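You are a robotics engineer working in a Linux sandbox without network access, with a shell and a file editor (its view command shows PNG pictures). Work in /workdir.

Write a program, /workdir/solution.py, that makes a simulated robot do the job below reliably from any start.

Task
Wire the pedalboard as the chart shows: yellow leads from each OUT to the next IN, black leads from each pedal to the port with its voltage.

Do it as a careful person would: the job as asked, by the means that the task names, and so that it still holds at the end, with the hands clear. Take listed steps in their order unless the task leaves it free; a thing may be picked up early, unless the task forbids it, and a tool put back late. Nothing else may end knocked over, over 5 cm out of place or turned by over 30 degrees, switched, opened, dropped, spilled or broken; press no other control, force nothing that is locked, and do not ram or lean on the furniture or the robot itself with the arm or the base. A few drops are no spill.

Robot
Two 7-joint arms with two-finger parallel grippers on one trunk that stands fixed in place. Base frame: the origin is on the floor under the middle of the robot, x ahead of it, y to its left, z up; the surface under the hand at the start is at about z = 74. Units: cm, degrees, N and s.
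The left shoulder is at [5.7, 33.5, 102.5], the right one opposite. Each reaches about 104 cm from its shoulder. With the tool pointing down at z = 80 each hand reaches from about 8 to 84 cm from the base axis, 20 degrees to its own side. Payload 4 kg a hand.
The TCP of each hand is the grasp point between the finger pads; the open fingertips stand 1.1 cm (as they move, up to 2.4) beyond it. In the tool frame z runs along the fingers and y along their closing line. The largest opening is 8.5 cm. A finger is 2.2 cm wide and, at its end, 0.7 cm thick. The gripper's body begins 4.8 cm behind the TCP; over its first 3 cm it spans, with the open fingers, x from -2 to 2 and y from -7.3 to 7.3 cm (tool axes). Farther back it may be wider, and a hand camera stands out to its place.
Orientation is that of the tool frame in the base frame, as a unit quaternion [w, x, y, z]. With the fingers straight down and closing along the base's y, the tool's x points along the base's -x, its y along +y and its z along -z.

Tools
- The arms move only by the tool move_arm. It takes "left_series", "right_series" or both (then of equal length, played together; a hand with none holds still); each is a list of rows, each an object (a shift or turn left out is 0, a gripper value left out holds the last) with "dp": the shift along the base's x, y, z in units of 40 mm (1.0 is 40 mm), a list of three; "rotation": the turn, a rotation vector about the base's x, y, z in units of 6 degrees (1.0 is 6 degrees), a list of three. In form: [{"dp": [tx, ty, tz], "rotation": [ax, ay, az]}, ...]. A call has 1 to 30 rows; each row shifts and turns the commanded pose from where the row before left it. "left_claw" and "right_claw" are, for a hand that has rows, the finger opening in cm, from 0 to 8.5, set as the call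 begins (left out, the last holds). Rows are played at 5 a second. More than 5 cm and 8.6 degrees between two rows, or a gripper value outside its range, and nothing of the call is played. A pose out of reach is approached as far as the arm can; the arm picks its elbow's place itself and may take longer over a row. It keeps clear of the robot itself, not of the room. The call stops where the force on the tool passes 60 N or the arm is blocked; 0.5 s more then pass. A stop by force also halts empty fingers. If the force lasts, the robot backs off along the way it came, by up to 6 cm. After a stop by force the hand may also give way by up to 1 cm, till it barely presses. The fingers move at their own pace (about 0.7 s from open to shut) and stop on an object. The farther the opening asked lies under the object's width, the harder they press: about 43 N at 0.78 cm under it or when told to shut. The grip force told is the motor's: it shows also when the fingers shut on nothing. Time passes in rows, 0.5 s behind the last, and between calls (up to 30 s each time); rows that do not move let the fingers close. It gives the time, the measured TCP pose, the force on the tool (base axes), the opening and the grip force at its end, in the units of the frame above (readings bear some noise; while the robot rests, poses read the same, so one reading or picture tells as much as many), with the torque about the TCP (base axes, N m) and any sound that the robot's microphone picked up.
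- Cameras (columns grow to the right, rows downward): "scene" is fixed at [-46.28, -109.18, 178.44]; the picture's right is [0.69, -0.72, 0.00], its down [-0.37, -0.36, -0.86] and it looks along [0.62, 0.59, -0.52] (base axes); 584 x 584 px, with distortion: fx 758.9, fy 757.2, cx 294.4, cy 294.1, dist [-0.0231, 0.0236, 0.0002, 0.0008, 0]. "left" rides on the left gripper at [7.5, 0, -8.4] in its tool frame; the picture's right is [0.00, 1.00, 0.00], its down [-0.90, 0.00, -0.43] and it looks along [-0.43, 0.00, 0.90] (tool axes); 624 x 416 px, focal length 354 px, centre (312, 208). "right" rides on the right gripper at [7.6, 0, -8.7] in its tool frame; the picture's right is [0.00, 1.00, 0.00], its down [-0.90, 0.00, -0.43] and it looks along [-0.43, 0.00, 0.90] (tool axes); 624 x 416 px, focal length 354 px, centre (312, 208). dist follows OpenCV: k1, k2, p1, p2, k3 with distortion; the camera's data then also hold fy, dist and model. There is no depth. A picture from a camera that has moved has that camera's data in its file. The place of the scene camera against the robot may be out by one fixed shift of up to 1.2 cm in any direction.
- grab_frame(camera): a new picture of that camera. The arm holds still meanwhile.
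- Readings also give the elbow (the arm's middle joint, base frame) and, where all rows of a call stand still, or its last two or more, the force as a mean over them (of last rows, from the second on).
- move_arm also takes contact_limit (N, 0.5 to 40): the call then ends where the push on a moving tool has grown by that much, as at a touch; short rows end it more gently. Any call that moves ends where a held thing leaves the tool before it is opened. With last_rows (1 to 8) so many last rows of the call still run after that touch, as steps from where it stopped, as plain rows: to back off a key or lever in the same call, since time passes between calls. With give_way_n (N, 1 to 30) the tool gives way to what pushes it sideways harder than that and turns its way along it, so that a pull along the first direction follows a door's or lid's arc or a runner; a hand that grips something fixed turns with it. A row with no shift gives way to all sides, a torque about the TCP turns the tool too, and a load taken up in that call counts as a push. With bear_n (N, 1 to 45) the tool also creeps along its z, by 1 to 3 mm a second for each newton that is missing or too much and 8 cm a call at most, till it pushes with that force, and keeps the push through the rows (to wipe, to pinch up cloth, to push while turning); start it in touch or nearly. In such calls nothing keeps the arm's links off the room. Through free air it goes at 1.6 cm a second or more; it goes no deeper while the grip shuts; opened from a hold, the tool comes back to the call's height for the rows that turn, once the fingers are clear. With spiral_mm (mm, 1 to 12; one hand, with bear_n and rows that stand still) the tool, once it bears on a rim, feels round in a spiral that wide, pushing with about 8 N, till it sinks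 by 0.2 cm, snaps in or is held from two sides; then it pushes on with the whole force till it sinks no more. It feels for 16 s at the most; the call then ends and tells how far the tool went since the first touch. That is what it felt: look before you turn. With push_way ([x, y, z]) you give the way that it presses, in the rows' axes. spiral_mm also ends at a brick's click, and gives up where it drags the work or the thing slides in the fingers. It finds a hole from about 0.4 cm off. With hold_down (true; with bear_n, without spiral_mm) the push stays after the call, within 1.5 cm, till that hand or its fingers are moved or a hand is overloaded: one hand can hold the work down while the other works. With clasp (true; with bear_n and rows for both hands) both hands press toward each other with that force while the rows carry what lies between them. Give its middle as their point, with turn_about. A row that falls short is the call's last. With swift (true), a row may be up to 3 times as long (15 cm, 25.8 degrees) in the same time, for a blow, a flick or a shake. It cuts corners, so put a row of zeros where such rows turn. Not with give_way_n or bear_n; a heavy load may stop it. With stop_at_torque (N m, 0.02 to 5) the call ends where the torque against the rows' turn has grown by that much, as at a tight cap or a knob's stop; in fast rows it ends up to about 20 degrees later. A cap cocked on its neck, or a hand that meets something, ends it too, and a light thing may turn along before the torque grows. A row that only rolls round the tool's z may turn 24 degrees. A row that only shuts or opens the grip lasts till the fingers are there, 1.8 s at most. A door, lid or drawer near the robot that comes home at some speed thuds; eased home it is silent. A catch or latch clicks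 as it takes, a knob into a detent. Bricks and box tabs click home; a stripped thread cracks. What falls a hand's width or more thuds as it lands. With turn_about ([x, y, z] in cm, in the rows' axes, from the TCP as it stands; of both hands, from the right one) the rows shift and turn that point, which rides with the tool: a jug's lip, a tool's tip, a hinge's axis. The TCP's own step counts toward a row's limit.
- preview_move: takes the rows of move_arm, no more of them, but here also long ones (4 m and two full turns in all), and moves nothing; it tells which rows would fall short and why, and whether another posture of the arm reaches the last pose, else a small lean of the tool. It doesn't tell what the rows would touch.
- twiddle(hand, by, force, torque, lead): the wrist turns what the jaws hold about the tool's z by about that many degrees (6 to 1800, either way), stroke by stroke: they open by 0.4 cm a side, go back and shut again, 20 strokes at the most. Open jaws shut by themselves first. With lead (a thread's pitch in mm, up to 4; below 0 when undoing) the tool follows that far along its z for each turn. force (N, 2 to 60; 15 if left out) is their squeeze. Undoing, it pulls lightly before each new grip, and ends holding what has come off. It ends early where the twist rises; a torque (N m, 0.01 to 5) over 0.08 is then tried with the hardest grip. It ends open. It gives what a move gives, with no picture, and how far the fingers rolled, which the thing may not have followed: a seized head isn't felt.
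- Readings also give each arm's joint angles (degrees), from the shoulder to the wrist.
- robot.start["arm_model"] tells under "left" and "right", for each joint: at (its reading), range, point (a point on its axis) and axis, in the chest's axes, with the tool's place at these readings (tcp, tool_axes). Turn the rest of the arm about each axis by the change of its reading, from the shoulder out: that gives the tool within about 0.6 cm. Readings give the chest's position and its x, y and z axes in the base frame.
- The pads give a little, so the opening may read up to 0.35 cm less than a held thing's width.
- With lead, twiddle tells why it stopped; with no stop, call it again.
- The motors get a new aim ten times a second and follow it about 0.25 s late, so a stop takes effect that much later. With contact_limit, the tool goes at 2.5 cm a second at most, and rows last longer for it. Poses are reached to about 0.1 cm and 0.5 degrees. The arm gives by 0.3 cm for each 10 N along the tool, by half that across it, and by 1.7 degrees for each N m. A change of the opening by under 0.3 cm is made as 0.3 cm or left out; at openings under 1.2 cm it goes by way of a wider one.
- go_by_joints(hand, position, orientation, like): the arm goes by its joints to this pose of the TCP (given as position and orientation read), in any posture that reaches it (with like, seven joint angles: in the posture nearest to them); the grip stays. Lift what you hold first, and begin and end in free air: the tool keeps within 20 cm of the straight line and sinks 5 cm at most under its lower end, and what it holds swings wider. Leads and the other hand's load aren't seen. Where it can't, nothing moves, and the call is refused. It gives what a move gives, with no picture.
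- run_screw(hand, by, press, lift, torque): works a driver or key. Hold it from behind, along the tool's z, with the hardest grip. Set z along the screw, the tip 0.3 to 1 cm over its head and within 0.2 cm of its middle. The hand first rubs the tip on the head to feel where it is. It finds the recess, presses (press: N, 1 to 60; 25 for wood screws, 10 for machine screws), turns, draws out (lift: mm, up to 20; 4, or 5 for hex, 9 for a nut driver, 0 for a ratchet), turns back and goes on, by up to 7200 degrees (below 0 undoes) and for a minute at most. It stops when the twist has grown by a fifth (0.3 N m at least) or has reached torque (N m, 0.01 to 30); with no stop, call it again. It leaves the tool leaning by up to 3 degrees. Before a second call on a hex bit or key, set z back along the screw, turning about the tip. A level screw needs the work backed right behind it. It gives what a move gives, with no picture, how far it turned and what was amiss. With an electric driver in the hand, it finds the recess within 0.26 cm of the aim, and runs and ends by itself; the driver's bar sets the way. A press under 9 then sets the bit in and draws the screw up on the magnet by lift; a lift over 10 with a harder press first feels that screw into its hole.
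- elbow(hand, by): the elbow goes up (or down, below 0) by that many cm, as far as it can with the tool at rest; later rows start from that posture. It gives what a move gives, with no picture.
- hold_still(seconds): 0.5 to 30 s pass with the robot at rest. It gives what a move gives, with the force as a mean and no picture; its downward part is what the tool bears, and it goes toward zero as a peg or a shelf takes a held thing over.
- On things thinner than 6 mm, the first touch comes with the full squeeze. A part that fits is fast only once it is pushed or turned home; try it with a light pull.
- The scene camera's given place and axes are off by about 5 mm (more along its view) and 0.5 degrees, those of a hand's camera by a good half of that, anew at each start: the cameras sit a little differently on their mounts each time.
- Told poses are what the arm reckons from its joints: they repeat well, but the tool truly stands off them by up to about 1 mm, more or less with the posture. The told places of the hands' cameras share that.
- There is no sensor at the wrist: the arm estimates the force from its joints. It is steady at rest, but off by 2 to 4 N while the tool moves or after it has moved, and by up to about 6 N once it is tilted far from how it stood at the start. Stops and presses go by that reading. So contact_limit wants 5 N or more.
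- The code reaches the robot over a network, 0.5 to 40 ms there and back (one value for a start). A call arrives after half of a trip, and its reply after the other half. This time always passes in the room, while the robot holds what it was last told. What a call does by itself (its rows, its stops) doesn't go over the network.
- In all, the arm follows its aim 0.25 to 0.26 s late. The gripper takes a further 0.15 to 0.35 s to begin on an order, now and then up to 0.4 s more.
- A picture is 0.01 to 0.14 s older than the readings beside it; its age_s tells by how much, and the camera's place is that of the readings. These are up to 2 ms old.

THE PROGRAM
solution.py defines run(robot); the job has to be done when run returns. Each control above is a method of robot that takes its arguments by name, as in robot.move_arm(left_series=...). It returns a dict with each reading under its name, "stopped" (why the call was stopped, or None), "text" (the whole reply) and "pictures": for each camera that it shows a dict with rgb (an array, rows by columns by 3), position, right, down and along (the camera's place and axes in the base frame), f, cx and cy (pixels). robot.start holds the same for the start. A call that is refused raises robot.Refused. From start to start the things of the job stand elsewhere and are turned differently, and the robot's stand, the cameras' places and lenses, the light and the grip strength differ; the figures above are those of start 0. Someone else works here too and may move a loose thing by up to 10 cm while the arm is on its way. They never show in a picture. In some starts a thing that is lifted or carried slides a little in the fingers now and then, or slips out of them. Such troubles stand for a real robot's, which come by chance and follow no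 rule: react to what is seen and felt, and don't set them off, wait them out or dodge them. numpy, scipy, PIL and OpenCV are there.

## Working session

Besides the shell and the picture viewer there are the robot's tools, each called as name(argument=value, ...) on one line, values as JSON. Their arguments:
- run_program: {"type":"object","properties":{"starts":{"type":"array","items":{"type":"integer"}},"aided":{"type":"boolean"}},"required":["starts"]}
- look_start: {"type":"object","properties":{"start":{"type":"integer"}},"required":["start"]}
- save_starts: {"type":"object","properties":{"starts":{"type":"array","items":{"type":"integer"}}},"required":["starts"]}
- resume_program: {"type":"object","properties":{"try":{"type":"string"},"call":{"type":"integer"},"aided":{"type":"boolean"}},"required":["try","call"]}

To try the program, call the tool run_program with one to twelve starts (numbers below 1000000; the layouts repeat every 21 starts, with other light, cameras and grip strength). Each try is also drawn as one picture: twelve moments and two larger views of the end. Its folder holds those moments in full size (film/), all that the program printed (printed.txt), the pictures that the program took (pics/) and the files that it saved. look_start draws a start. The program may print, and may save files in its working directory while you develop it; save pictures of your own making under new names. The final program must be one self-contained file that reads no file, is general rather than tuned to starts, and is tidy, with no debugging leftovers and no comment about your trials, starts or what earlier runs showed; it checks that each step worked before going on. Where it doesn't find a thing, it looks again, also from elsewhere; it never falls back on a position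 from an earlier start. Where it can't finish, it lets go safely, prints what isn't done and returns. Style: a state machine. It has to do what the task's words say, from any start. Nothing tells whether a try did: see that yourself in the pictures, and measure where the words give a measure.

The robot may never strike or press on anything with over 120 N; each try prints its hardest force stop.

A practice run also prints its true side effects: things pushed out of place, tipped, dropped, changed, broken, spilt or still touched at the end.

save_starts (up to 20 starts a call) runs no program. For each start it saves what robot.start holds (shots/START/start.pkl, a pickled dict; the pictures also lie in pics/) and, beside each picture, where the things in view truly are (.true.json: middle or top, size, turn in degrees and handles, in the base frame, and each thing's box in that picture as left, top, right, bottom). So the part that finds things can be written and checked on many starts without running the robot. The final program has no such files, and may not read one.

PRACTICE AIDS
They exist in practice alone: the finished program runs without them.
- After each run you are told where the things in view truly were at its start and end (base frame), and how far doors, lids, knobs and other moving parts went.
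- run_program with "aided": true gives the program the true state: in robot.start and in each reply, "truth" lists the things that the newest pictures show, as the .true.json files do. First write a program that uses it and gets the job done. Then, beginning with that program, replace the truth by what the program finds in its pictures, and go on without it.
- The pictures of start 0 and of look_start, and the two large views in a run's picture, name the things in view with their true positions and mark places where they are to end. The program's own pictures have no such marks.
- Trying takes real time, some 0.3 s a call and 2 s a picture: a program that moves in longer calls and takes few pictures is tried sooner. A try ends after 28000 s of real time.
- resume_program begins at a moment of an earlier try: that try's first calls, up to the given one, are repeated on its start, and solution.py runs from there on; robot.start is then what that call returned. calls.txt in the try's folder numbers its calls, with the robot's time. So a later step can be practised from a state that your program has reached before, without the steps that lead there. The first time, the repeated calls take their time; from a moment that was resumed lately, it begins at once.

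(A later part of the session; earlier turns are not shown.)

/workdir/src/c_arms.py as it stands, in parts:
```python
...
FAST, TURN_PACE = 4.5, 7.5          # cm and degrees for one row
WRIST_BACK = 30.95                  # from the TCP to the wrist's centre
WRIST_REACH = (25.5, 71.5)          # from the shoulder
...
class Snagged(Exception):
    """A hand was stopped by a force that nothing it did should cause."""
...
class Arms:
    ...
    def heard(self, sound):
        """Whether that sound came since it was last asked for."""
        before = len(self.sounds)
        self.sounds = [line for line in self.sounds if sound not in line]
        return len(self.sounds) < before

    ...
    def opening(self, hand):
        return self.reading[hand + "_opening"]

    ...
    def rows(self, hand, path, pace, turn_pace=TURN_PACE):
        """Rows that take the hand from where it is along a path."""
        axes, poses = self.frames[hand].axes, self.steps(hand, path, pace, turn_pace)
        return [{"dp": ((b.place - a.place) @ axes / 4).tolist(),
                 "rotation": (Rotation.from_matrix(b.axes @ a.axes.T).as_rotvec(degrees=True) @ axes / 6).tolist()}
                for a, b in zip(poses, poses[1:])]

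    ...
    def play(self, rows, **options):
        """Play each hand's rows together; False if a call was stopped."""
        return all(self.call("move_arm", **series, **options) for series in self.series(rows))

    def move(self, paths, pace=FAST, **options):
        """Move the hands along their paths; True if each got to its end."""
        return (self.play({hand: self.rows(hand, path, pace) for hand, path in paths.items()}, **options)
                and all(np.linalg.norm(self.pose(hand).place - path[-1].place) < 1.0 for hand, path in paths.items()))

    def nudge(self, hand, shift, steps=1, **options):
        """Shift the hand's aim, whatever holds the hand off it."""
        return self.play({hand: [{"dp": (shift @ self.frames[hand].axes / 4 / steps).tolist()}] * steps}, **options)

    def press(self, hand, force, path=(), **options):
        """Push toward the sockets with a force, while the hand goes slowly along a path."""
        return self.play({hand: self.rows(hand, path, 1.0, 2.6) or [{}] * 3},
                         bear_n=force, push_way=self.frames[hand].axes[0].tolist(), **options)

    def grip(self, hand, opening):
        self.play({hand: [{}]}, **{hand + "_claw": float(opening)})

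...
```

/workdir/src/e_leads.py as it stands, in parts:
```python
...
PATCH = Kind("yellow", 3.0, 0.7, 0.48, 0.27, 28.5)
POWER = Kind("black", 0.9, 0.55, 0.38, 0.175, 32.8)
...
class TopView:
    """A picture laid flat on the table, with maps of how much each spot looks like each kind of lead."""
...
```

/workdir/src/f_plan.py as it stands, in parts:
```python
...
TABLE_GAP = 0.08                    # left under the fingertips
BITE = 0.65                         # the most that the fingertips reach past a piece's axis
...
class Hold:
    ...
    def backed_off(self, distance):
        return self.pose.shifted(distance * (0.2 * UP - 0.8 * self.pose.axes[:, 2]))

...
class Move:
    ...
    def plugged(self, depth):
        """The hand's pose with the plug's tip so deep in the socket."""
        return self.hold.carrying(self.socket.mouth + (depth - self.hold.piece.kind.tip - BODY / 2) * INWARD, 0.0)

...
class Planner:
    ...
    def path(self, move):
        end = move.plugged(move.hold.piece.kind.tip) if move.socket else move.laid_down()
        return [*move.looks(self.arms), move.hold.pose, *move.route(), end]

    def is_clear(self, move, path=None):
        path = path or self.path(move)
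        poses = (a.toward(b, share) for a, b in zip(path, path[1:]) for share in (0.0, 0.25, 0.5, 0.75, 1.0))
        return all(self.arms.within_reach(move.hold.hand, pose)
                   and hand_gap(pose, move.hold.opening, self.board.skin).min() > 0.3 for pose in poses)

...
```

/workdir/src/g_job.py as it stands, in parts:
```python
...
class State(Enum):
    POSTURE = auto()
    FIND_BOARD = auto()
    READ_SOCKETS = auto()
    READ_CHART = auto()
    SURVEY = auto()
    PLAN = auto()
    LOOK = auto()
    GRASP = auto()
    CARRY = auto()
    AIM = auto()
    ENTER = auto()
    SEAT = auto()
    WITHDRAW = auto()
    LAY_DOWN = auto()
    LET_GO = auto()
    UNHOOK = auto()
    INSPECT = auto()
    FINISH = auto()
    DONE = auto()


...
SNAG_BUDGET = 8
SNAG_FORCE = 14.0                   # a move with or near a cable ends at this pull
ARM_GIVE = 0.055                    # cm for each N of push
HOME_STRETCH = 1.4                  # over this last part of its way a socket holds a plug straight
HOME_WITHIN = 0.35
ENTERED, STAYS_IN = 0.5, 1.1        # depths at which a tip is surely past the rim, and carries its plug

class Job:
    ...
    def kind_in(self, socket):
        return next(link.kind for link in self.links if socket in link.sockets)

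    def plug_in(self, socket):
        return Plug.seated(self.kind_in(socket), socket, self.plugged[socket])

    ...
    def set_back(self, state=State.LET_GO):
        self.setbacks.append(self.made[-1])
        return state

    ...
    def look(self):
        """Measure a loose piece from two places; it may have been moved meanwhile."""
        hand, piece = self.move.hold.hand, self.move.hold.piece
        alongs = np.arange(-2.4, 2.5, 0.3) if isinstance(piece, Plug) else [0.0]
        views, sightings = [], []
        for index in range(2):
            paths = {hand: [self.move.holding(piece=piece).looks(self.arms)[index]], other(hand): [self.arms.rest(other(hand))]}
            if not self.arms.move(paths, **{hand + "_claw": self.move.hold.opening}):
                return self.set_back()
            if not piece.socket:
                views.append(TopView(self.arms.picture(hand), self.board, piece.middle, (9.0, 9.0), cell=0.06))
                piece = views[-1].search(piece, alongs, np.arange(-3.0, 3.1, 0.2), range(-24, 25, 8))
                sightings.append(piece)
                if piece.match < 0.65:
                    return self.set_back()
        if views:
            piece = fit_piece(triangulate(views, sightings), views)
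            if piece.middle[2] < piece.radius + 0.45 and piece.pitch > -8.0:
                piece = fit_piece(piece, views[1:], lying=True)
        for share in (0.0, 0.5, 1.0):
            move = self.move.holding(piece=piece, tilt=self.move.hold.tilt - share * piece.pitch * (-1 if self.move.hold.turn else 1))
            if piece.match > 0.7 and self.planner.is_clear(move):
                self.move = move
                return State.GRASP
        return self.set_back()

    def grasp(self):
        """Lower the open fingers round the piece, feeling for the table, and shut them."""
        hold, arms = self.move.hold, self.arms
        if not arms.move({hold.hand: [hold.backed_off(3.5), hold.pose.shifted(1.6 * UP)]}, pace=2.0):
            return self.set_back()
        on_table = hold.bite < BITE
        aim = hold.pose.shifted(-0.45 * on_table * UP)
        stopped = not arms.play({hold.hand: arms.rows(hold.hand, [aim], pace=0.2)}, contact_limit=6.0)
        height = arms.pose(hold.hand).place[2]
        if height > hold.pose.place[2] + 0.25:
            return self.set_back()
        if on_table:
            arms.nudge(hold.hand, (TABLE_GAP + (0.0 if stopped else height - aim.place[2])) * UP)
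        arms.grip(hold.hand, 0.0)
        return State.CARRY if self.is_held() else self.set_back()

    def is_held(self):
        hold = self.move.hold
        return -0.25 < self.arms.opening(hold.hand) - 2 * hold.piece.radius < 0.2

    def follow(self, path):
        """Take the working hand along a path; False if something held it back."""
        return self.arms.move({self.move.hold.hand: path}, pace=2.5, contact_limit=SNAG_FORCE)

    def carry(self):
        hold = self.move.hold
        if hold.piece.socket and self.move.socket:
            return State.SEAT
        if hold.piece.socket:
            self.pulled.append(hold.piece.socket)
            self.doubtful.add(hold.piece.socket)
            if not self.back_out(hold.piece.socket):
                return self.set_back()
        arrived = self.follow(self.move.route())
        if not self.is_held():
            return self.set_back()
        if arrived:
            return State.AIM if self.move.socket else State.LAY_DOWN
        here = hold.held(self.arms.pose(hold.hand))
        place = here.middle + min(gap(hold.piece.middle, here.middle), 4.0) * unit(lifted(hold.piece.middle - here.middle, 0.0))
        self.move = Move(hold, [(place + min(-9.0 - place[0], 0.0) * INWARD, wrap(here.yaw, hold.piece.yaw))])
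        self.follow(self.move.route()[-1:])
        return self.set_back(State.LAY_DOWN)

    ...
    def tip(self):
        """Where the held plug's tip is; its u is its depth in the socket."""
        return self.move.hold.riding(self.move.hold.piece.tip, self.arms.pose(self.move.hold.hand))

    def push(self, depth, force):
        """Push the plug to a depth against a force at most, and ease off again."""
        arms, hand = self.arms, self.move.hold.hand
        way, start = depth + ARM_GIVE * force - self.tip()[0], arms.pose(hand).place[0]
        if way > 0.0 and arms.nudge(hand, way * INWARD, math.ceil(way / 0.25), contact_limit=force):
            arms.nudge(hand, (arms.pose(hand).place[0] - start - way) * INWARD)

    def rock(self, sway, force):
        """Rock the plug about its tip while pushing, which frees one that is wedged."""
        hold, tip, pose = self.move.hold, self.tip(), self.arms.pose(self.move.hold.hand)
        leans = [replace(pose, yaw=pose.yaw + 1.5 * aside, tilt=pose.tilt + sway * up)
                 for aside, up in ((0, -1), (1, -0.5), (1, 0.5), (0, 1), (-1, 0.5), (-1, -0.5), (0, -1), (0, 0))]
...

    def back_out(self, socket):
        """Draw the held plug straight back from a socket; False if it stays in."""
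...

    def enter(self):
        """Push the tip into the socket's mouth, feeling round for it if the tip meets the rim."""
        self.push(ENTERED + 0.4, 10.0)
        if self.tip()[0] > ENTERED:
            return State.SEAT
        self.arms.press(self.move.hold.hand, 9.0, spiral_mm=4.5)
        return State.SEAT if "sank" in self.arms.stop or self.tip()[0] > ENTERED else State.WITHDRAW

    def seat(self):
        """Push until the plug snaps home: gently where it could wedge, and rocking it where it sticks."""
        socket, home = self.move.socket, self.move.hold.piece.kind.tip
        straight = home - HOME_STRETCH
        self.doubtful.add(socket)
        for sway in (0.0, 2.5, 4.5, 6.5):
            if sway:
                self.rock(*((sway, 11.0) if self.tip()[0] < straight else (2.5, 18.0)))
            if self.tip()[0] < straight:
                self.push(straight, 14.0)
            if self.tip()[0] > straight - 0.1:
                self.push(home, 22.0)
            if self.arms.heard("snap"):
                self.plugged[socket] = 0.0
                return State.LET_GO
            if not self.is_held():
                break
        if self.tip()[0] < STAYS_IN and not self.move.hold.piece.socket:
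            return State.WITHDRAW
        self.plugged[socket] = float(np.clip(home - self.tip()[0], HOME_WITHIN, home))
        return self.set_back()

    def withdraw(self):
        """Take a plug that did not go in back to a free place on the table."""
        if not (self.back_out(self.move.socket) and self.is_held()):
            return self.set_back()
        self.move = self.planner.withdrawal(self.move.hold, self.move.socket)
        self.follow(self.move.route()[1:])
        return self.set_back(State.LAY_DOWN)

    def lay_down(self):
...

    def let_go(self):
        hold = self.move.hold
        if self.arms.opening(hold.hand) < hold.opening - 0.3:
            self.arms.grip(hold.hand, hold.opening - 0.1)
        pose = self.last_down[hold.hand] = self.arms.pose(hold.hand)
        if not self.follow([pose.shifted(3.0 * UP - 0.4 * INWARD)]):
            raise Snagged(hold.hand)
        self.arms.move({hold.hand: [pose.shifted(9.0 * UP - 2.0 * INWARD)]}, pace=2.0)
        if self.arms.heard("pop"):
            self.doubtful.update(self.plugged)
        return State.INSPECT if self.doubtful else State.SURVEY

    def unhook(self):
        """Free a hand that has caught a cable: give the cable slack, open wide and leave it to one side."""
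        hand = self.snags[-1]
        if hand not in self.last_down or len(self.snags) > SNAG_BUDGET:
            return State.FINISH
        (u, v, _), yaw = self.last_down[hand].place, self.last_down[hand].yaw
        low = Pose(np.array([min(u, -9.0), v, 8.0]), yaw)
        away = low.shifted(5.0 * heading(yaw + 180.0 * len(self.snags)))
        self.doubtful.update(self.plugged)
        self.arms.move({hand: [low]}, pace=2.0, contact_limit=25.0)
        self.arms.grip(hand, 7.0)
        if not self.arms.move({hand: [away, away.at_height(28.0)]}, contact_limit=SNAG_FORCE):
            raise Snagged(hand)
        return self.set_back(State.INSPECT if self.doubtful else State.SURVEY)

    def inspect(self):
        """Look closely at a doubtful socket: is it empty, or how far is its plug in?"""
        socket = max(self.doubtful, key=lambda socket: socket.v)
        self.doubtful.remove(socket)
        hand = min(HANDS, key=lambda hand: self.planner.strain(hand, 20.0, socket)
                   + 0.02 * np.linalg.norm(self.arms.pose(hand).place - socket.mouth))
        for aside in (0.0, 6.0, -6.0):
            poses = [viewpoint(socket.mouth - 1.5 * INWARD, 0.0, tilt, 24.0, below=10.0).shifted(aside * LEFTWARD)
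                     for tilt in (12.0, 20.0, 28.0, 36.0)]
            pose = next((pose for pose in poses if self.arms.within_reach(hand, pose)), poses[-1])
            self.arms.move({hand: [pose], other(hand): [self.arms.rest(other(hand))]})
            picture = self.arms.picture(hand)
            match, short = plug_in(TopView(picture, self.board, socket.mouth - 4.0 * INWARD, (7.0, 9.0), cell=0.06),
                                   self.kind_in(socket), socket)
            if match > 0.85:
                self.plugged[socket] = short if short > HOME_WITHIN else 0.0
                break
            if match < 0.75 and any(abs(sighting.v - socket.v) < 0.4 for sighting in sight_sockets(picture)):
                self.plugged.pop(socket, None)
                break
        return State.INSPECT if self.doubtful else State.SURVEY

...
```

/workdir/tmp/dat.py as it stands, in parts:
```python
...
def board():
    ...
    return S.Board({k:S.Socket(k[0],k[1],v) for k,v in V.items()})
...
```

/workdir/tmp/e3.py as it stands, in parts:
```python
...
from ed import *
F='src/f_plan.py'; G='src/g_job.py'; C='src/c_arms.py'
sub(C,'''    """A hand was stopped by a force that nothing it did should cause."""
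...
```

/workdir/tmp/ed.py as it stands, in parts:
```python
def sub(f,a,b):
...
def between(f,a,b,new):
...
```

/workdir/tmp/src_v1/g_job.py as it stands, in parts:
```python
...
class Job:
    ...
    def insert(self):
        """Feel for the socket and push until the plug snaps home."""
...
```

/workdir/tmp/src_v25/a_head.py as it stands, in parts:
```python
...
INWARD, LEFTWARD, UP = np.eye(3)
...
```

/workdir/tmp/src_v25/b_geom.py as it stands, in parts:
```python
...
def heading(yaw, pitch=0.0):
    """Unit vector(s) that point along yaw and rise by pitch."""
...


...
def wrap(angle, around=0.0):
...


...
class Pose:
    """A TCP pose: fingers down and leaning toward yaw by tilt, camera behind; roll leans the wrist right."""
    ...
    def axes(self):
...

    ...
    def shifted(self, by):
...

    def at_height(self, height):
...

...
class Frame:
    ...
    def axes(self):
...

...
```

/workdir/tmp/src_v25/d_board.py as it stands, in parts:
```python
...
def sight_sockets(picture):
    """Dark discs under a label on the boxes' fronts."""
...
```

```bash
cd /workdir; python3 tmp/t_insp.py -a $(cd runs; ls -d 018_*) > tmp/insp.txt 2>&1; wc -l tmp/insp.txt; grep -v "hole \[\]" tmp/insp.txt | awk '{print $6}' | sort | uniq -c | tail -8;  grep "hole \[\]" tmp/insp.txt | awk '{print $5,$7}' | sort | uniq -c; grep -n "def sight_sockets" -A48 src/d_board.py
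```

```text
367 tmp/insp.txt
      1 m0.49
      1 m0.51
      1 m0.52
      1 m0.78
      1 m0.79
      1 m0.82
      1 m0.86
      1 m0.92
     62 black s-0.10
     12 black s-0.20
      2 black s-0.30
     57 black s0.00
     10 black s0.10
      1 black s0.20
      1 black s0.60
      3 black s0.70
      5 black s0.80
     96 yellow s-0.10
     80 yellow s-0.20
      1 yellow s-0.30
      8 yellow s0.00
      1 yellow s0.60
      1 yellow s0.90
94:def sight_sockets(picture):
95-    """Dark discs under a label on the boxes' fronts."""
96-    corner = np.array([0.0, picture.eye[1] + 32.0, SOCKET_H + 4.0])
97-    points = grid(corner, -FACE_CELL * UP, -FACE_CELL * LEFTWARD, 104, 1024)
98-    face, shown = picture.sample(picture.rgb, points), picture.shows(points)
99-    value = face.max(-1)
100-    radius = np.hypot(*np.mgrid[-10:11, -10:11]) * FACE_CELL
101-    disc = cv2.matchTemplate(value, np.clip((radius - 0.33) / 0.1 + 0.5, 0, 1).astype(np.float32), cv2.TM_CCOEFF_NORMED)
102-    disc = np.pad(disc, 10)
103-    print_match = [np.pad(cv2.matchTemplate(face.min(-1), label, cv2.TM_CCOEFF_NORMED), ((10, 9), (22, 21)))
104-                   for label in LABELS]
105-    sightings = []
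106-    for row, column in np.argwhere((disc > 0.6) & (disc == cv2.dilate(disc, np.ones((15, 15), np.uint8)))):
107-        label_row = row - round(LABEL_RISE / FACE_CELL)
108-        if label_row < 10 or not shown[label_row - 8:row + 8, max(column - 20, 0):column + 21].all():
109-            continue
110-        match = np.array([scores[label_row - 4:label_row + 5, column - 4:column + 5].max() for scores in print_match])
111-        colour = np.median(face[row - 6:row + 2, np.r_[column - 10:column - 8, column + 9:column + 11]], axis=(0, 1))
112-        if match.max() > 0.6 and value[row, column] < 0.7 * colour.max():
113-            place = (points[row, column] - FACE_CELL * peak_offset(*disc[row - 1:row + 2, column]) * UP
114-                     - FACE_CELL * peak_offset(*disc[row, column - 1:column + 2]) * LEFTWARD)
115-            box = min(FRONT_COLOURS, key=lambda name: np.linalg.norm(colour / colour.max() - FRONT_COLOURS[name]))
116-            sightings.append(Sighting(picture, picture.project(place), place[1], box, match))
117-    return sightings
118-
119-
120-MOUNT_SPREAD = np.array([0.4, 0.4, 0.8, 0.4, 0.4, 0.4])
121-PIXEL_SPREAD, FINGER_SPREAD = 0.3, 0.05
122-JACK_SPAN = 6.2                 # between a pedal's IN and OUT
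123-
124-
125-def calibrate(arms, pictures):
126-    """Fit each arm's board frame, its camera's mount and the sockets' places to the pictures.
127-
128-    Returns {key: (v, summed label match)} for the sockets that fit.
129-    """
130-    for picture in pictures:
131-        picture.locate(arms.frames[picture.hand], arms.mounts[picture.hand])
132-    views = [view for view in map(sight_sockets, pictures) if view]
133-    sightings = [sighting for view in views for sighting in view]
134-    keys = sorted({sighting.key for sighting in sightings})
135-    if len(keys) < 4:
136-        return {}
137-    which = [[keys.index(sighting.key) for sighting in view] for view in views]
138-    pixels = np.array([sighting.pixel for sighting in sightings])
139-    jack_pairs = [(keys.index((pedal, "IN")), keys.index((pedal, "OUT"))) for pedal in PEDALS
140-                  if (pedal, "IN") in keys and (pedal, "OUT") in keys]
141-
142-    by_hand = [[picture for picture in pictures if picture.hand == hand] for hand in HANDS]
```

```bash
cd /workdir; for a in "21 23" "33 15" "37 31" "27 28" "40 4"; do set -- $a; echo "=== $1 $2"; python3 tmp/lg.py 018_start$1 $2 | grep -v "pic\|^     \|^S[0-9]" | cut -c1-200 | head -17; done; grep -h -m3 "contact_limit': 6" runs/018_start40/log.txt | cut -c1-400
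```

```text
=== 21 23
MOVE 23 left black Plug(-3.93 14.37 0.55 y34 p0 m0.92) tilt12 turn0 roll0 -> blue 12V (-10 14 y17) (-3 13 y0) (-3 13 y0)
#619 t=1132.2 l[-10.12 18.56 15.42] [34 12 0] op1.95 F[1 -1 1] r[-28.69 -42.72 36.02] [0 5 0] op7.04 F[-1 0 -2]
#621 t=1133.4 l[-5.03 13.37 9.48] [34 12 0] op1.95 F[-1 0 1] r[-28.71 -42.64 36.02] [0 5 0] op7.04 F[0 -3 0]
   seen Plug(-3.88 14.33 0.55 y32 p0 m0.94)
#623 t=1134.7 l[-4.69 13.66 5.58] [32 12 0] op2.08 F[-9 -1 21]
GRASP -> LET_GO cpu 0.0 SETBACK
#624 t=1136.5 l[-4.88 14. 7.21] [32 12 0] op1.95 F[2 -1 0] {cl: 14.0}
#625 t=1138.7 l[-9. 13.65 7.99] [32 0 0] op1.95 F[2 0 0] {cl: 25.0}
#626 t=1140.0 l[-9. 13.66 7.99] [32 0 0] op7.04 F[3 0 0]
#627 t=1150.5 l[-4.83 16.33 28.05] [33 0 0] op7.04 F[2 0 0] {cl: 14.0}
UNHOOK -> INSPECT cpu 0.0 SETBACK
#628 t=1152.2 l[-3.48 24.83 18.8 ] [0 12 0] op7.04 F[1 0 0] r[-28.7 -42.64 36.01] [0 5 0] op7.04 F[-1 -2 0]
   plugged {} 6
#630 t=1153.1 l[-3.48 21.7 18.63] [0 12 0] op7.04 F[1 0 0] r[-28.7 -42.63 35.89] [0 5 0] op7.04 F[0 -2 -2]
   plugged {} 6
#632 t=1154.1 l[-3.47 15.92 18.71] [0 12 0] op7.04 F[3 0 1] r[-28.69 -42.74 36. ] [0 5 0] op7.04 F[0 0 -2]
   plugged {} 6
=== 33 15
MOVE 15 left black Plug(-3.12 14.78 0.55 y19 p0 m0.90) tilt6 turn0 roll0 -> blue 12V (-10 14 y9) (-3 13 y0) (-3 13 y0)
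#370 t=692.2 l[-6.69 20.9 15.42] [19 6 0] op1.96 F[0 0 0] r[-28.95 -37.06 36. ] [0 5 0] op7.07 F[0 0 1]
#372 t=694.2 l[-4.32 14.46 9.64] [18 6 0] op1.96 F[-2 1 -1] r[-28.86 -37.01 35.95] [0 5 0] op7.07 F[0 0 1]
   seen Plug(-3.46 14.56 0.55 y19 p0 m0.90)
#374 t=695.6 l[-3.94 13.89 5.68] [18 7 0] op1.96 F[-7 -2 20]
GRASP -> LET_GO cpu 0.0 SETBACK
#375 t=698.1 l[-4.31 14.37 7.07] [18 6 0] op1.96 F[0 1 -1] {cl: 14.0}
#376 t=700.6 l[-8.96 13.95 8.01] [18 0 0] op1.96 F[1 2 -2] {cl: 25.0}
#377 t=702.1 l[-8.96 13.95 8.02] [18 0 0] op7.00 F[1 2 -2]
#378 t=712.6 l[-4.28 15.42 27.96] [18 0 0] op7.00 F[-1 0 -1] {cl: 14.0}
UNHOOK -> INSPECT cpu 0.0 SETBACK
#379 t=714.8 l[-3.5 25.15 18.8 ] [0 12 0] op7.00 F[-1 0 -1] r[-28.9 -37.08 35.95] [0 5 0] op7.07 F[1 1 0]
   plugged {} 6
#381 t=716.3 l[-3.5 22.23 18.69] [0 12 0] op7.00 F[0 1 -1] r[-28.9 -37.03 35.98] [0 5 0] op7.07 F[0 1 0]
   plugged {} 6
#383 t=717.5 l[-3.46 16.33 18.77] [0 12 0] op7.00 F[-2 1 -2] r[-28.92 -37.06 35.98] [0 5 0] op7.07 F[1 1 0]
   plugged {} 6
=== 37 31
MOVE 31 left black Plug(-4.00 19.77 0.55 y29 p0 m0.95) tilt12 turn0 roll0 -> blue 12V (-10 17 y15) (-3 15 y0) (-3 15 y0)
#596 t=979.9 l[-9.84 24.57 15.28] [29 12 0] op1.97 F[-1 1 -1] r[-28.64 -35.64 36.12] [0 4 0] op1.97 F[-1 -1 0]
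#598 t=981.8 l[-5.37 19.33 9.74] [29 12 0] op1.97 F[-2 0 -1] r[-28.66 -35.62 36.11] [0 5 0] op1.97 F[-2 -2 2]
   seen Plug(-4.00 19.98 0.55 y28 p0 m0.92)
#600 t=983.1 l[-4.54 18.77 5.73] [27 12 -1] op2.18 F[-3 -6 19]
GRASP -> LET_GO cpu 0.0 SETBACK
#601 t=984.8 l[-5.01 19.61 7.17] [28 12 0] op1.97 F[-1 -1 -2] {cl: 14.0}
#602 t=987.7 l[-8.94 18.75 7.98] [27 0 0] op1.97 F[0 0 -1] {cl: 25.0}
#603 t=989.4 l[-8.94 18.74 7.97] [27 0 0] op7.00 F[0 0 -1]
#604 t=999.9 l[-4.61 21.12 28. ] [27 0 0] op7.00 F[0 1 0] {cl: 14.0}
UNHOOK -> INSPECT cpu 0.0 SETBACK
#605 t=1001.3 l[-3.52 26.58 18.72] [0 12 0] op7.00 F[1 1 0] r[-28.66 -35.57 36.11] [0 5 0] op1.97 F[-1 -2 0]
   plugged {} 7
#607 t=1002.8 l[-3.39 23.66 18.81] [0 12 0] op7.00 F[0 0 -1] r[-28.66 -35.58 36.12] [0 5 0] op1.97 F[-1 -2 1]
   plugged {} 7
#609 t=1003.9 l[-3.62 17.79 18.67] [0 12 0] op7.00 F[0 0 -1] r[-28.76 -35.64 36.1 ] [0 5 0] op1.97 F[-2 -2 0]
   plugged {} 7
=== 27 28
MOVE 28 left yellow Plug(-11.30 -14.01 0.70 y82 p0 m0.84) tilt0 turn-180 roll10 -> lay (-16 -15 y99) (-16 -15 y99)
#662 t=1207.0 l[-20.31 -12.97 14.37] [-98 0 10] op2.28 F[2 2 1] r[-72.21 -46.67 36.04] [-45 5 0] op8.51 F[1 -1 0]
#664 t=1208.5 l[-12.66 -14.05 9.72] [-98 0 10] op2.28 F[1 2 -1] r[-72.19 -46.67 36.05] [-45 5 0] op8.51 F[1 0 -1]
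   seen Plug(-11.38 -13.93 0.70 y85 p0 m0.90)
#666 t=1210.0 l[-11.81 -13.95 4.3 ] [-96 0 10] op2.28 F[1 2 2]
#667 t=1212.8 l[-11.64 -14.06 2.66] [-95 0 10] op2.28 F[1 1 3] {cl: 6.0} STOP stopped in row 10 (left hand): touch
#668 t=1213.5 l[-11.63 -14.05 2.79] [-95 0 10] op2.28 F[1 1 1]
#669 t=1215.0 l[-11.39 -14.22 3.77] [-95 1 11] op0.23 F[5 2 16]
GRASP -> LET_GO cpu 0.0 SETBACK
#670 t=1216.6 l[-11.44 -14.24 3.91] [-95 1 11] op2.23 F[2 3 2]
#671 t=1218.4 l[-12.1 -14.07 5.71] [-95 1 10] op2.23 F[2 2 0] {cl: 14.0}
#672 t=1219.8 l[-11.44 -14.26 7.99] [-95 0 0] op2.23 F[1 0 0] {cl: 25.0}
#673 t=1221.3 l[-11.46 -14.27 8.1 ] [-95 0 0] op6.99 F[0 0 0]
#674 t=1231.9 l[-10.98 -9.23 27.96] [-95 0 0] op6.99 F[3 2 -1] {cl: 14.0}
UNHOOK -> INSPECT cpu 0.0 SETBACK
#675 t=1235.2 l[-3.5 32.52 18.7 ] [0 12 0] op6.99 F[2 0 0] r[-72.22 -46.71 36.1 ] [-45 5 0] op8.51 F[0 -1 0]
   plugged {} 9
=== 40 4
MOVE 4 right yellow Plug(-10.65 5.26 0.70 y-83 p0 m0.98) tilt12 turn0 roll0 -> green IN (-7 -4 y-90) (-7 -4 y-90) (-6 -11 y0) (-6 -11 y0)
#89 t=168.0 l[-28.77 60.86 35.98] [-1 5 0] op8.50 F[-1 0 0] r[-17.83 7.15 15.4 ] [-83 12 0] op2.24 F[-1 -1 -3]
#91 t=169.3 l[-28.7 60.9 36.11] [0 5 0] op8.50 F[-1 0 0] r[-10.84 6.86 9.48] [-83 12 0] op2.24 F[-1 1 1]
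   seen Plug(-10.63 5.23 0.70 y-83 p0 m0.98)
#93 t=170.7 r[-10.72 5.78 4.32] [-83 12 0] op2.24 F[-2 2 -1]
#94 t=173.8 r[-10.62 5.93 2.66] [-83 12 0] op2.24 F[-1 1 0] {cl: 6.0} STOP stopped in row 11 (right hand): touch
#95 t=174.5 r[-10.7 5.92 2.74] [-83 12 0] op2.24 F[-1 1 -2]
#96 t=175.6 r[-10.7 5.93 2.74] [-83 12 0] op1.40 F[-1 1 -2]
#97 t=186.7 r[-6.26 -11.36 6.12] [0 12 0] op1.40 F[0 -2 0] {cl: 14.0}
#99 t=187.4 r[-5.95 -11.29 6.11] [0 12 0] op1.40 F[0 -3 -1]
   slide 0.12
#100 t=189.8 r[-4.14 -11.33 6.14] [0 12 0] op1.40 F[-7 -3 1] {cl: 10.0}
#101 t=190.5 r[-4.16 -11.33 6.12] [0 12 0] op1.40 F[-2 -2 -1]
   depth 1.16
#102 t=192.0 r[-3.38 -11.32 6.15] [0 11 0] op1.40 F[-12 -2 2] {cl: 14.0}
#103 t=192.7 r[-3.4 -11.32 6.12] [0 12 0] op1.40 F[-4 -2 -1]
#104 t=194.7 r[-2.76 -11.34 6.04] [0 11 0] op1.36 F[2 -2 -2] {cl: 22.0} STOP stopped in row 8 (right hand): touch
   #37 t=52.6 move r[-11.22 -46.84 2.47] [-93 0 0] op1.99 F[0 -1 0] q[-49 67 -47 65 -133 -66 -90] {'contact_limit': 6.0} STOP stopped in row 11 (right hand): the force on the tool changed by as much as was asked; the commanded pose now lies on the row's line, as far alon 
   #54 t=81.2 move r[-2.76 -45.08 2.47] [92 0 0] op1.99 F[-3 1 5] q[-42 83 -79 41 -103 -87 93] {'contact_limit': 6.0}  
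   #71 t=111.7 move r[-9.73 4.55 2.46] [-85 0 0] op2.27 F[-2 0 1] q[2 61 -39 73 -140 -59 -132] {'contact_limit': 6.0} STOP stopped in row 11 (right hand): the force on the tool changed by as much as was asked; the commanded pose now lies on the row's line, as far alon 
```

```bash
cd /workdir; grep -A5 "ok=False" runs/018_start21/log.txt | cut -c1-150 | head -50; python3 tmp/sv.py 018_start21:2,3,4,6,9,10,13,14,15,16,17,21 018_start41:25,26,27,28
```

```text
S2 edges [-21.   56.7 -63.1] ok=False
      yellow Plug(-18.30 6.05 0.70 y-94 p0 m0.98) Plug(-15.91 38.70 0.70 y86 p0 m0.98)
      yellow Plug(-6.11 41.03 0.70 y87 p0 m0.98) Plug(-8.20 8.45 0.70 y-94 p0 m0.98)
      yellow Plug(-1.92 44.00 0.70 y86 p0 m0.98) Plug(-3.69 11.41 0.70 y-92 p0 m0.98)
      black Plug(-13.87 -54.22 0.55 y-98 p0 m0.93) Plug(-9.48 -17.28 0.55 y84 p0 m0.95)
      black Plug(-2.58 -16.14 0.55 y73 p0 m0.85) Plug(-2.66 -52.70 0.55 y-88 p0 m0.93)
--
S3 edges [-21.   56.7 -63.1] ok=False
      yellow Plug(-16.44 -58.54 0.70 y-89 p0 m0.97) Plug(-16.35 -25.93 0.70 y89 p0 m0.98)
      yellow Plug(-8.07 8.45 0.70 y-93 p0 m0.98) Plug(-6.13 41.05 0.70 y87 p0 m0.98)
      yellow Plug(-1.93 44.02 0.70 y87 p0 m0.98) Plug(-3.67 11.40 0.70 y-93 p0 m0.98)
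      black Plug(-13.73 -54.11 0.55 y-97 p0 m0.92) Plug(-9.48 -17.31 0.55 y84 p0 m0.95)
      black Plug(-2.56 -15.96 0.55 y71 p0 m0.80) Plug(-2.55 -52.61 0.55 y-89 p0 m0.95)
--
S5 edges [-21.   56.7 -63.1] ok=False
      yellow green IN(-1.55 -11.76 4.10 y0 p0 m1.00) Plug(-14.59 12.31 0.70 y84 p0 m0.98)
      yellow Plug(-16.35 -25.93 0.70 y89 p0 m0.98) Plug(-16.47 -58.53 0.70 y-90 p0 m0.97)
      yellow Plug(-4.25 18.78 0.70 y-82 p0 m0.98) Plug(-9.06 51.15 0.70 y98 p0 m0.98)
      black Plug(-13.75 -54.13 0.55 y-97 p0 m0.91) Plug(-9.47 -17.29 0.55 y83 p0 m0.95)
      black Plug(-2.49 -15.85 0.55 y73 p0 m0.80) Plug(-2.56 -52.57 0.55 y-89 p0 m0.93)
--
S8 edges [-21.   56.7 -63.1] ok=False
      yellow green IN(-1.55 -11.76 4.10 y0 p0 m1.00) Plug(-13.48 12.79 0.70 y83 p0 m0.98)
      yellow Plug(-16.36 -25.95 0.70 y89 p0 m0.98) Plug(-16.49 -58.55 0.70 y-90 p0 m0.97)
      yellow Plug(-9.08 51.23 0.70 y98 p0 m0.98) Plug(-4.17 18.85 0.70 y-82 p0 m0.98)
      black Plug(-13.77 -54.17 0.55 y-97 p0 m0.92) Plug(-9.47 -17.22 0.55 y84 p0 m0.95)
      black Plug(-2.51 -15.94 0.55 y71 p0 m0.82) Plug(-2.56 -52.64 0.55 y-89 p0 m0.95)
--
S10 edges [-21.   56.7 -63.1] ok=False
      yellow Plug(-16.34 -25.92 0.70 y89 p0 m0.98) Plug(-16.48 -58.57 0.70 y-90 p0 m0.97)
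      yellow Plug(-7.34 17.78 0.70 y-85 p0 m0.98) Plug(-8.97 50.48 0.70 y91 p0 m0.98)
      black Plug(-9.49 -17.29 0.55 y83 p0 m0.95) Plug(-13.77 -54.13 0.55 y-97 p0 m0.92)
      black Plug(-9.20 -54.10 0.55 y-101 p0 m0.93) Plug(-2.86 -17.58 0.17 y79 p0 m0.00)
      black Plug(-2.57 -52.59 0.55 y-89 p0 m0.94) Plug(-2.53 -16.04 0.18 y79 p0 m0.00)
--
S11 edges [-21.   56.7 -63.1] ok=False
      yellow Plug(-14.51 40.21 0.70 y81 p0 m0.99) blue IN(-2.45 15.86 4.10 y0 p0 m1.00)
      yellow Plug(-16.36 -25.93 0.70 y88 p0 m0.97) Plug(-16.50 -58.54 0.70 y-89 p0 m0.97)
      black Plug(-13.78 -54.15 0.55 y-98 p0 m0.91) Plug(-9.45 -17.27 0.55 y84 p0 m0.94)
      black Plug(-3.60 -19.22 0.55 y81 p0 m0.84) Plug(-9.21 -54.09 0.55 y-101 p0 m0.93)
      black Plug(-2.56 -52.62 0.55 y-89 p0 m0.95) Plug(-2.74 -15.87 0.17 y79 p0 m0.00)
--
S12 edges [-21.   56.7 -63.1] ok=False
      yellow blue IN(-1.55 15.86 4.10 y0 p0 m1.00) Plug(-14.60 40.04 0.70 y84 p0 m0.98)
      yellow Plug(-16.34 -25.92 0.70 y89 p0 m0.97) Plug(-16.52 -58.64 0.70 y-89 p0 m0.97)
      black Plug(-9.48 -17.33 0.55 y83 p0 m0.95) Plug(-13.79 -54.21 0.55 y-97 p0 m0.92)
      black Plug(-2.50 -15.94 0.55 y73 p0 m0.80) Plug(-2.59 -52.69 0.55 y-89 p0 m0.94)
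      black Plug(-9.22 -54.17 0.55 y-102 p0 m0.94) Plug(-3.44 -17.61 0.17 y84 p0 m0.00)
--
S13 edges [-21.   56.7 -63.1] ok=False
```

View /workdir/tmp/v.png

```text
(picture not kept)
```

```bash
cd /workdir; cp -r src tmp/src_v3; cat > tmp/e1.py <<'E'
import sys; sys.path.insert(0,'/workdir/tmp')
from ed import *
G='src/g_job.py'; P='src/f_plan.py'; A='src/c_arms.py'
sub(G,"    ENTER = auto()\n","    ENTER = auto()\n    FEEL = auto()\n")
sub(G,"HOME_WITHIN = 0.35\n","HOME_WITHIN = 0.4\nHOME_FORCE = 22.0\n")
sub(G,"ARM_GIVE = 0.055                    # cm for each N of push\n","")
sub(A,"WRIST_BACK = 30.95 ","ARM_GIVE = 0.055                    # cm for each N of push\nWRIST_BACK = 30.95 ")
sub(A,"    def grip(self, hand, opening):",'''    def ease_off(self, hand):
        """Take most of a push toward the sockets off the hand."""
        load = -self.frames[hand].axes[0] @ self.reading[hand + "_force"]
        if load > 6.0:
            self.nudge(hand, (3.0 - load) * ARM_GIVE * INWARD)

    def grip(self, hand, opening):''')
sub(G,"""            if piece.match > 0.7 and self.planner.is_clear(move):""","""            if piece.match > 0.7 and self.planner.is_clear(move, margin=0.05):""")
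between(G,"    def grasp(self):","    def follow(self, path):",'''    def grasp(self):
        """Lower the open fingers round the piece, feeling for the table, and shut them."""
        hold, arms = self.move.hold, self.arms
        if hold.piece.socket:
            self.doubtful.add(hold.piece.socket)
        if not self.follow([hold.backed_off(3.5), hold.pose.shifted(1.6 * UP)]):
            return self.set_back()
        on_table = hold.bite < BITE
        aim = hold.pose.shifted(-0.45 * on_table * UP)
        stopped = not arms.play({hold.hand: arms.rows(hold.hand, [aim], pace=0.2)}, contact_limit=6.0)
        height = arms.pose(hold.hand).place[2]
        if height > hold.pose.place[2] + 0.25:
            return self.set_back()
        if on_table:
            arms.nudge(hold.hand, (TABLE_GAP + (0.0 if stopped else height - aim.place[2])) * UP)
        arms.grip(hold.hand, 0.0)
        return State.CARRY if self.is_held() else self.set_back()

    def is_held(self):
        width = 2 * self.move.hold.piece.radius
        return max(width - 0.3, 0.04) < self.arms.opening(self.move.hold.hand) < width + 0.2

''')
sub(G,"""            self.pulled.append(hold.piece.socket)
            self.doubtful.add(hold.piece.socket)
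""","""            self.pulled.append(hold.piece.socket)
""")
between(G,"    def enter(self):","    def withdraw(self):",'''    def enter(self):
        """Push the tip into the socket's mouth; a power plug's is so short that only the snap tells it is in."""
        if self.move.hold.piece.kind is POWER:
            self.push(POWER.tip, HOME_FORCE)
            return self.seated() if self.arms.heard("snap") else State.FEEL
        self.push(ENTERED + 0.4, 10.0)
        return State.SEAT if self.tip()[0] > ENTERED else State.FEEL

    def feel(self):
        """Feel round for the mouth with a tip that has met the rim."""
        self.arms.press(self.move.hold.hand, 9.0, spiral_mm=4.5)
        return State.SEAT if self.is_held() and ("sank" in self.arms.stop or self.tip()[0] > ENTERED) else State.WITHDRAW

    def seat(self):
        """Push until the plug snaps home; a long tip gently where it could wedge, and rocking it where it sticks."""
        socket, kind = self.move.socket, self.move.hold.piece.kind
        straight = kind.tip - HOME_STRETCH
        for sway in (0.0, 2.5, 4.5, 6.5) if kind is PATCH else (0.0,):
            if sway:
                self.rock(*((sway, 11.0) if self.tip()[0] < straight else (2.5, 18.0)))
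            if self.tip()[0] < straight:
                self.push(straight, 14.0)
            if self.tip()[0] > straight - 0.1:
                self.push(kind.tip, HOME_FORCE)
            if self.arms.heard("snap"):
                return self.seated()
            if not self.is_held():
                break
        if kind is POWER or self.tip()[0] < STAYS_IN:
            return State.WITHDRAW
        self.plugged[socket] = float(np.clip(kind.tip - self.tip()[0], HOME_WITHIN, kind.tip))
        return self.set_back()

    def seated(self):
        self.plugged[self.move.socket] = 0.0
        return State.LET_GO

''')
sub(G,"""        if not (self.back_out(self.move.socket) and self.is_held()):
            return self.set_back()
""","""        self.arms.ease_off(self.move.hold.hand)
        if not (self.back_out(self.move.socket) and self.is_held()):
            return self.set_back()
""")
between(G,"    def let_go(self):","    def inspect(self):",'''    def let_go(self):
        hold, arms = self.move.hold, self.arms
        arms.ease_off(hold.hand)
        if arms.opening(hold.hand) < hold.opening - 0.3:
            arms.grip(hold.hand, hold.opening - 0.1)
        pose = self.last_down[hold.hand] = arms.pose(hold.hand)
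        self.follow([pose.shifted(3.0 * UP - 0.4 * INWARD), pose.shifted(7.0 * UP - 1.5 * INWARD)])
        if arms.stop:
            raise Snagged(hold.hand)
        if arms.heard("pop"):
            self.doubtful.update(self.plugged)
        return State.INSPECT if self.doubtful else State.SURVEY

    def unhook(self):
        """Free a hand that has caught a cable: give the cable slack, open wide and leave it to one side."""
        hand = self.snags[-1]
        if hand not in self.last_down or len(self.snags) > SNAG_BUDGET:
            return State.FINISH
        (u, v, _), yaw = self.last_down[hand].place, self.last_down[hand].yaw
        low = Pose(np.array([min(u, -10.0), v, 8.0]), yaw)
        way = heading(wrap(2.0 * yaw) / 2.0) * (-5.0 if len(self.snags) % 2 else 3.0)
        self.doubtful.update(self.plugged)
        self.arms.move({hand: [low]}, pace=2.0, contact_limit=25.0)
        self.arms.grip(hand, 7.0)
        self.arms.move({hand: [low.shifted(way), low.shifted(way).at_height(28.0)]}, contact_limit=SNAG_FORCE)
        if self.arms.stop:
            raise Snagged(hand)
        return self.set_back(State.INSPECT if self.doubtful else State.SURVEY)

''')
between(G,"""            match, short = plug_in(""","""        return State.INSPECT if self.doubtful else State.SURVEY

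    def finish""",'''            if any(abs(sighting.v - socket.v) < 0.4 for sighting in sight_sockets(picture)):
                self.plugged.pop(socket, None)
                break
            match, short = plug_in(TopView(picture, self.board, socket.mouth - 4.0 * INWARD, (7.0, 9.0), cell=0.06),
                                   self.kind_in(socket), socket)
            if match > 0.85:
                self.plugged[socket] = short if short > HOME_WITHIN else 0.0
                break
        else:
            if self.plugged.get(socket):
                del self.plugged[socket]
''')
# planner
sub(P,"    def is_clear(self, move, path=None):","    def is_clear(self, move, path=None, margin=0.3):")
sub(P,"self.board.skin).min() > 0.3 for pose in poses)","self.board.skin).min() > margin for pose in poses)")
E
python3 tmp/e1.py; grep -n "ENTER, State.SEAT" dev/spy.py
```

```text
58:        if state in (State.ENTER, State.SEAT): log('   depth %.2f' % self.tip()[0])
```

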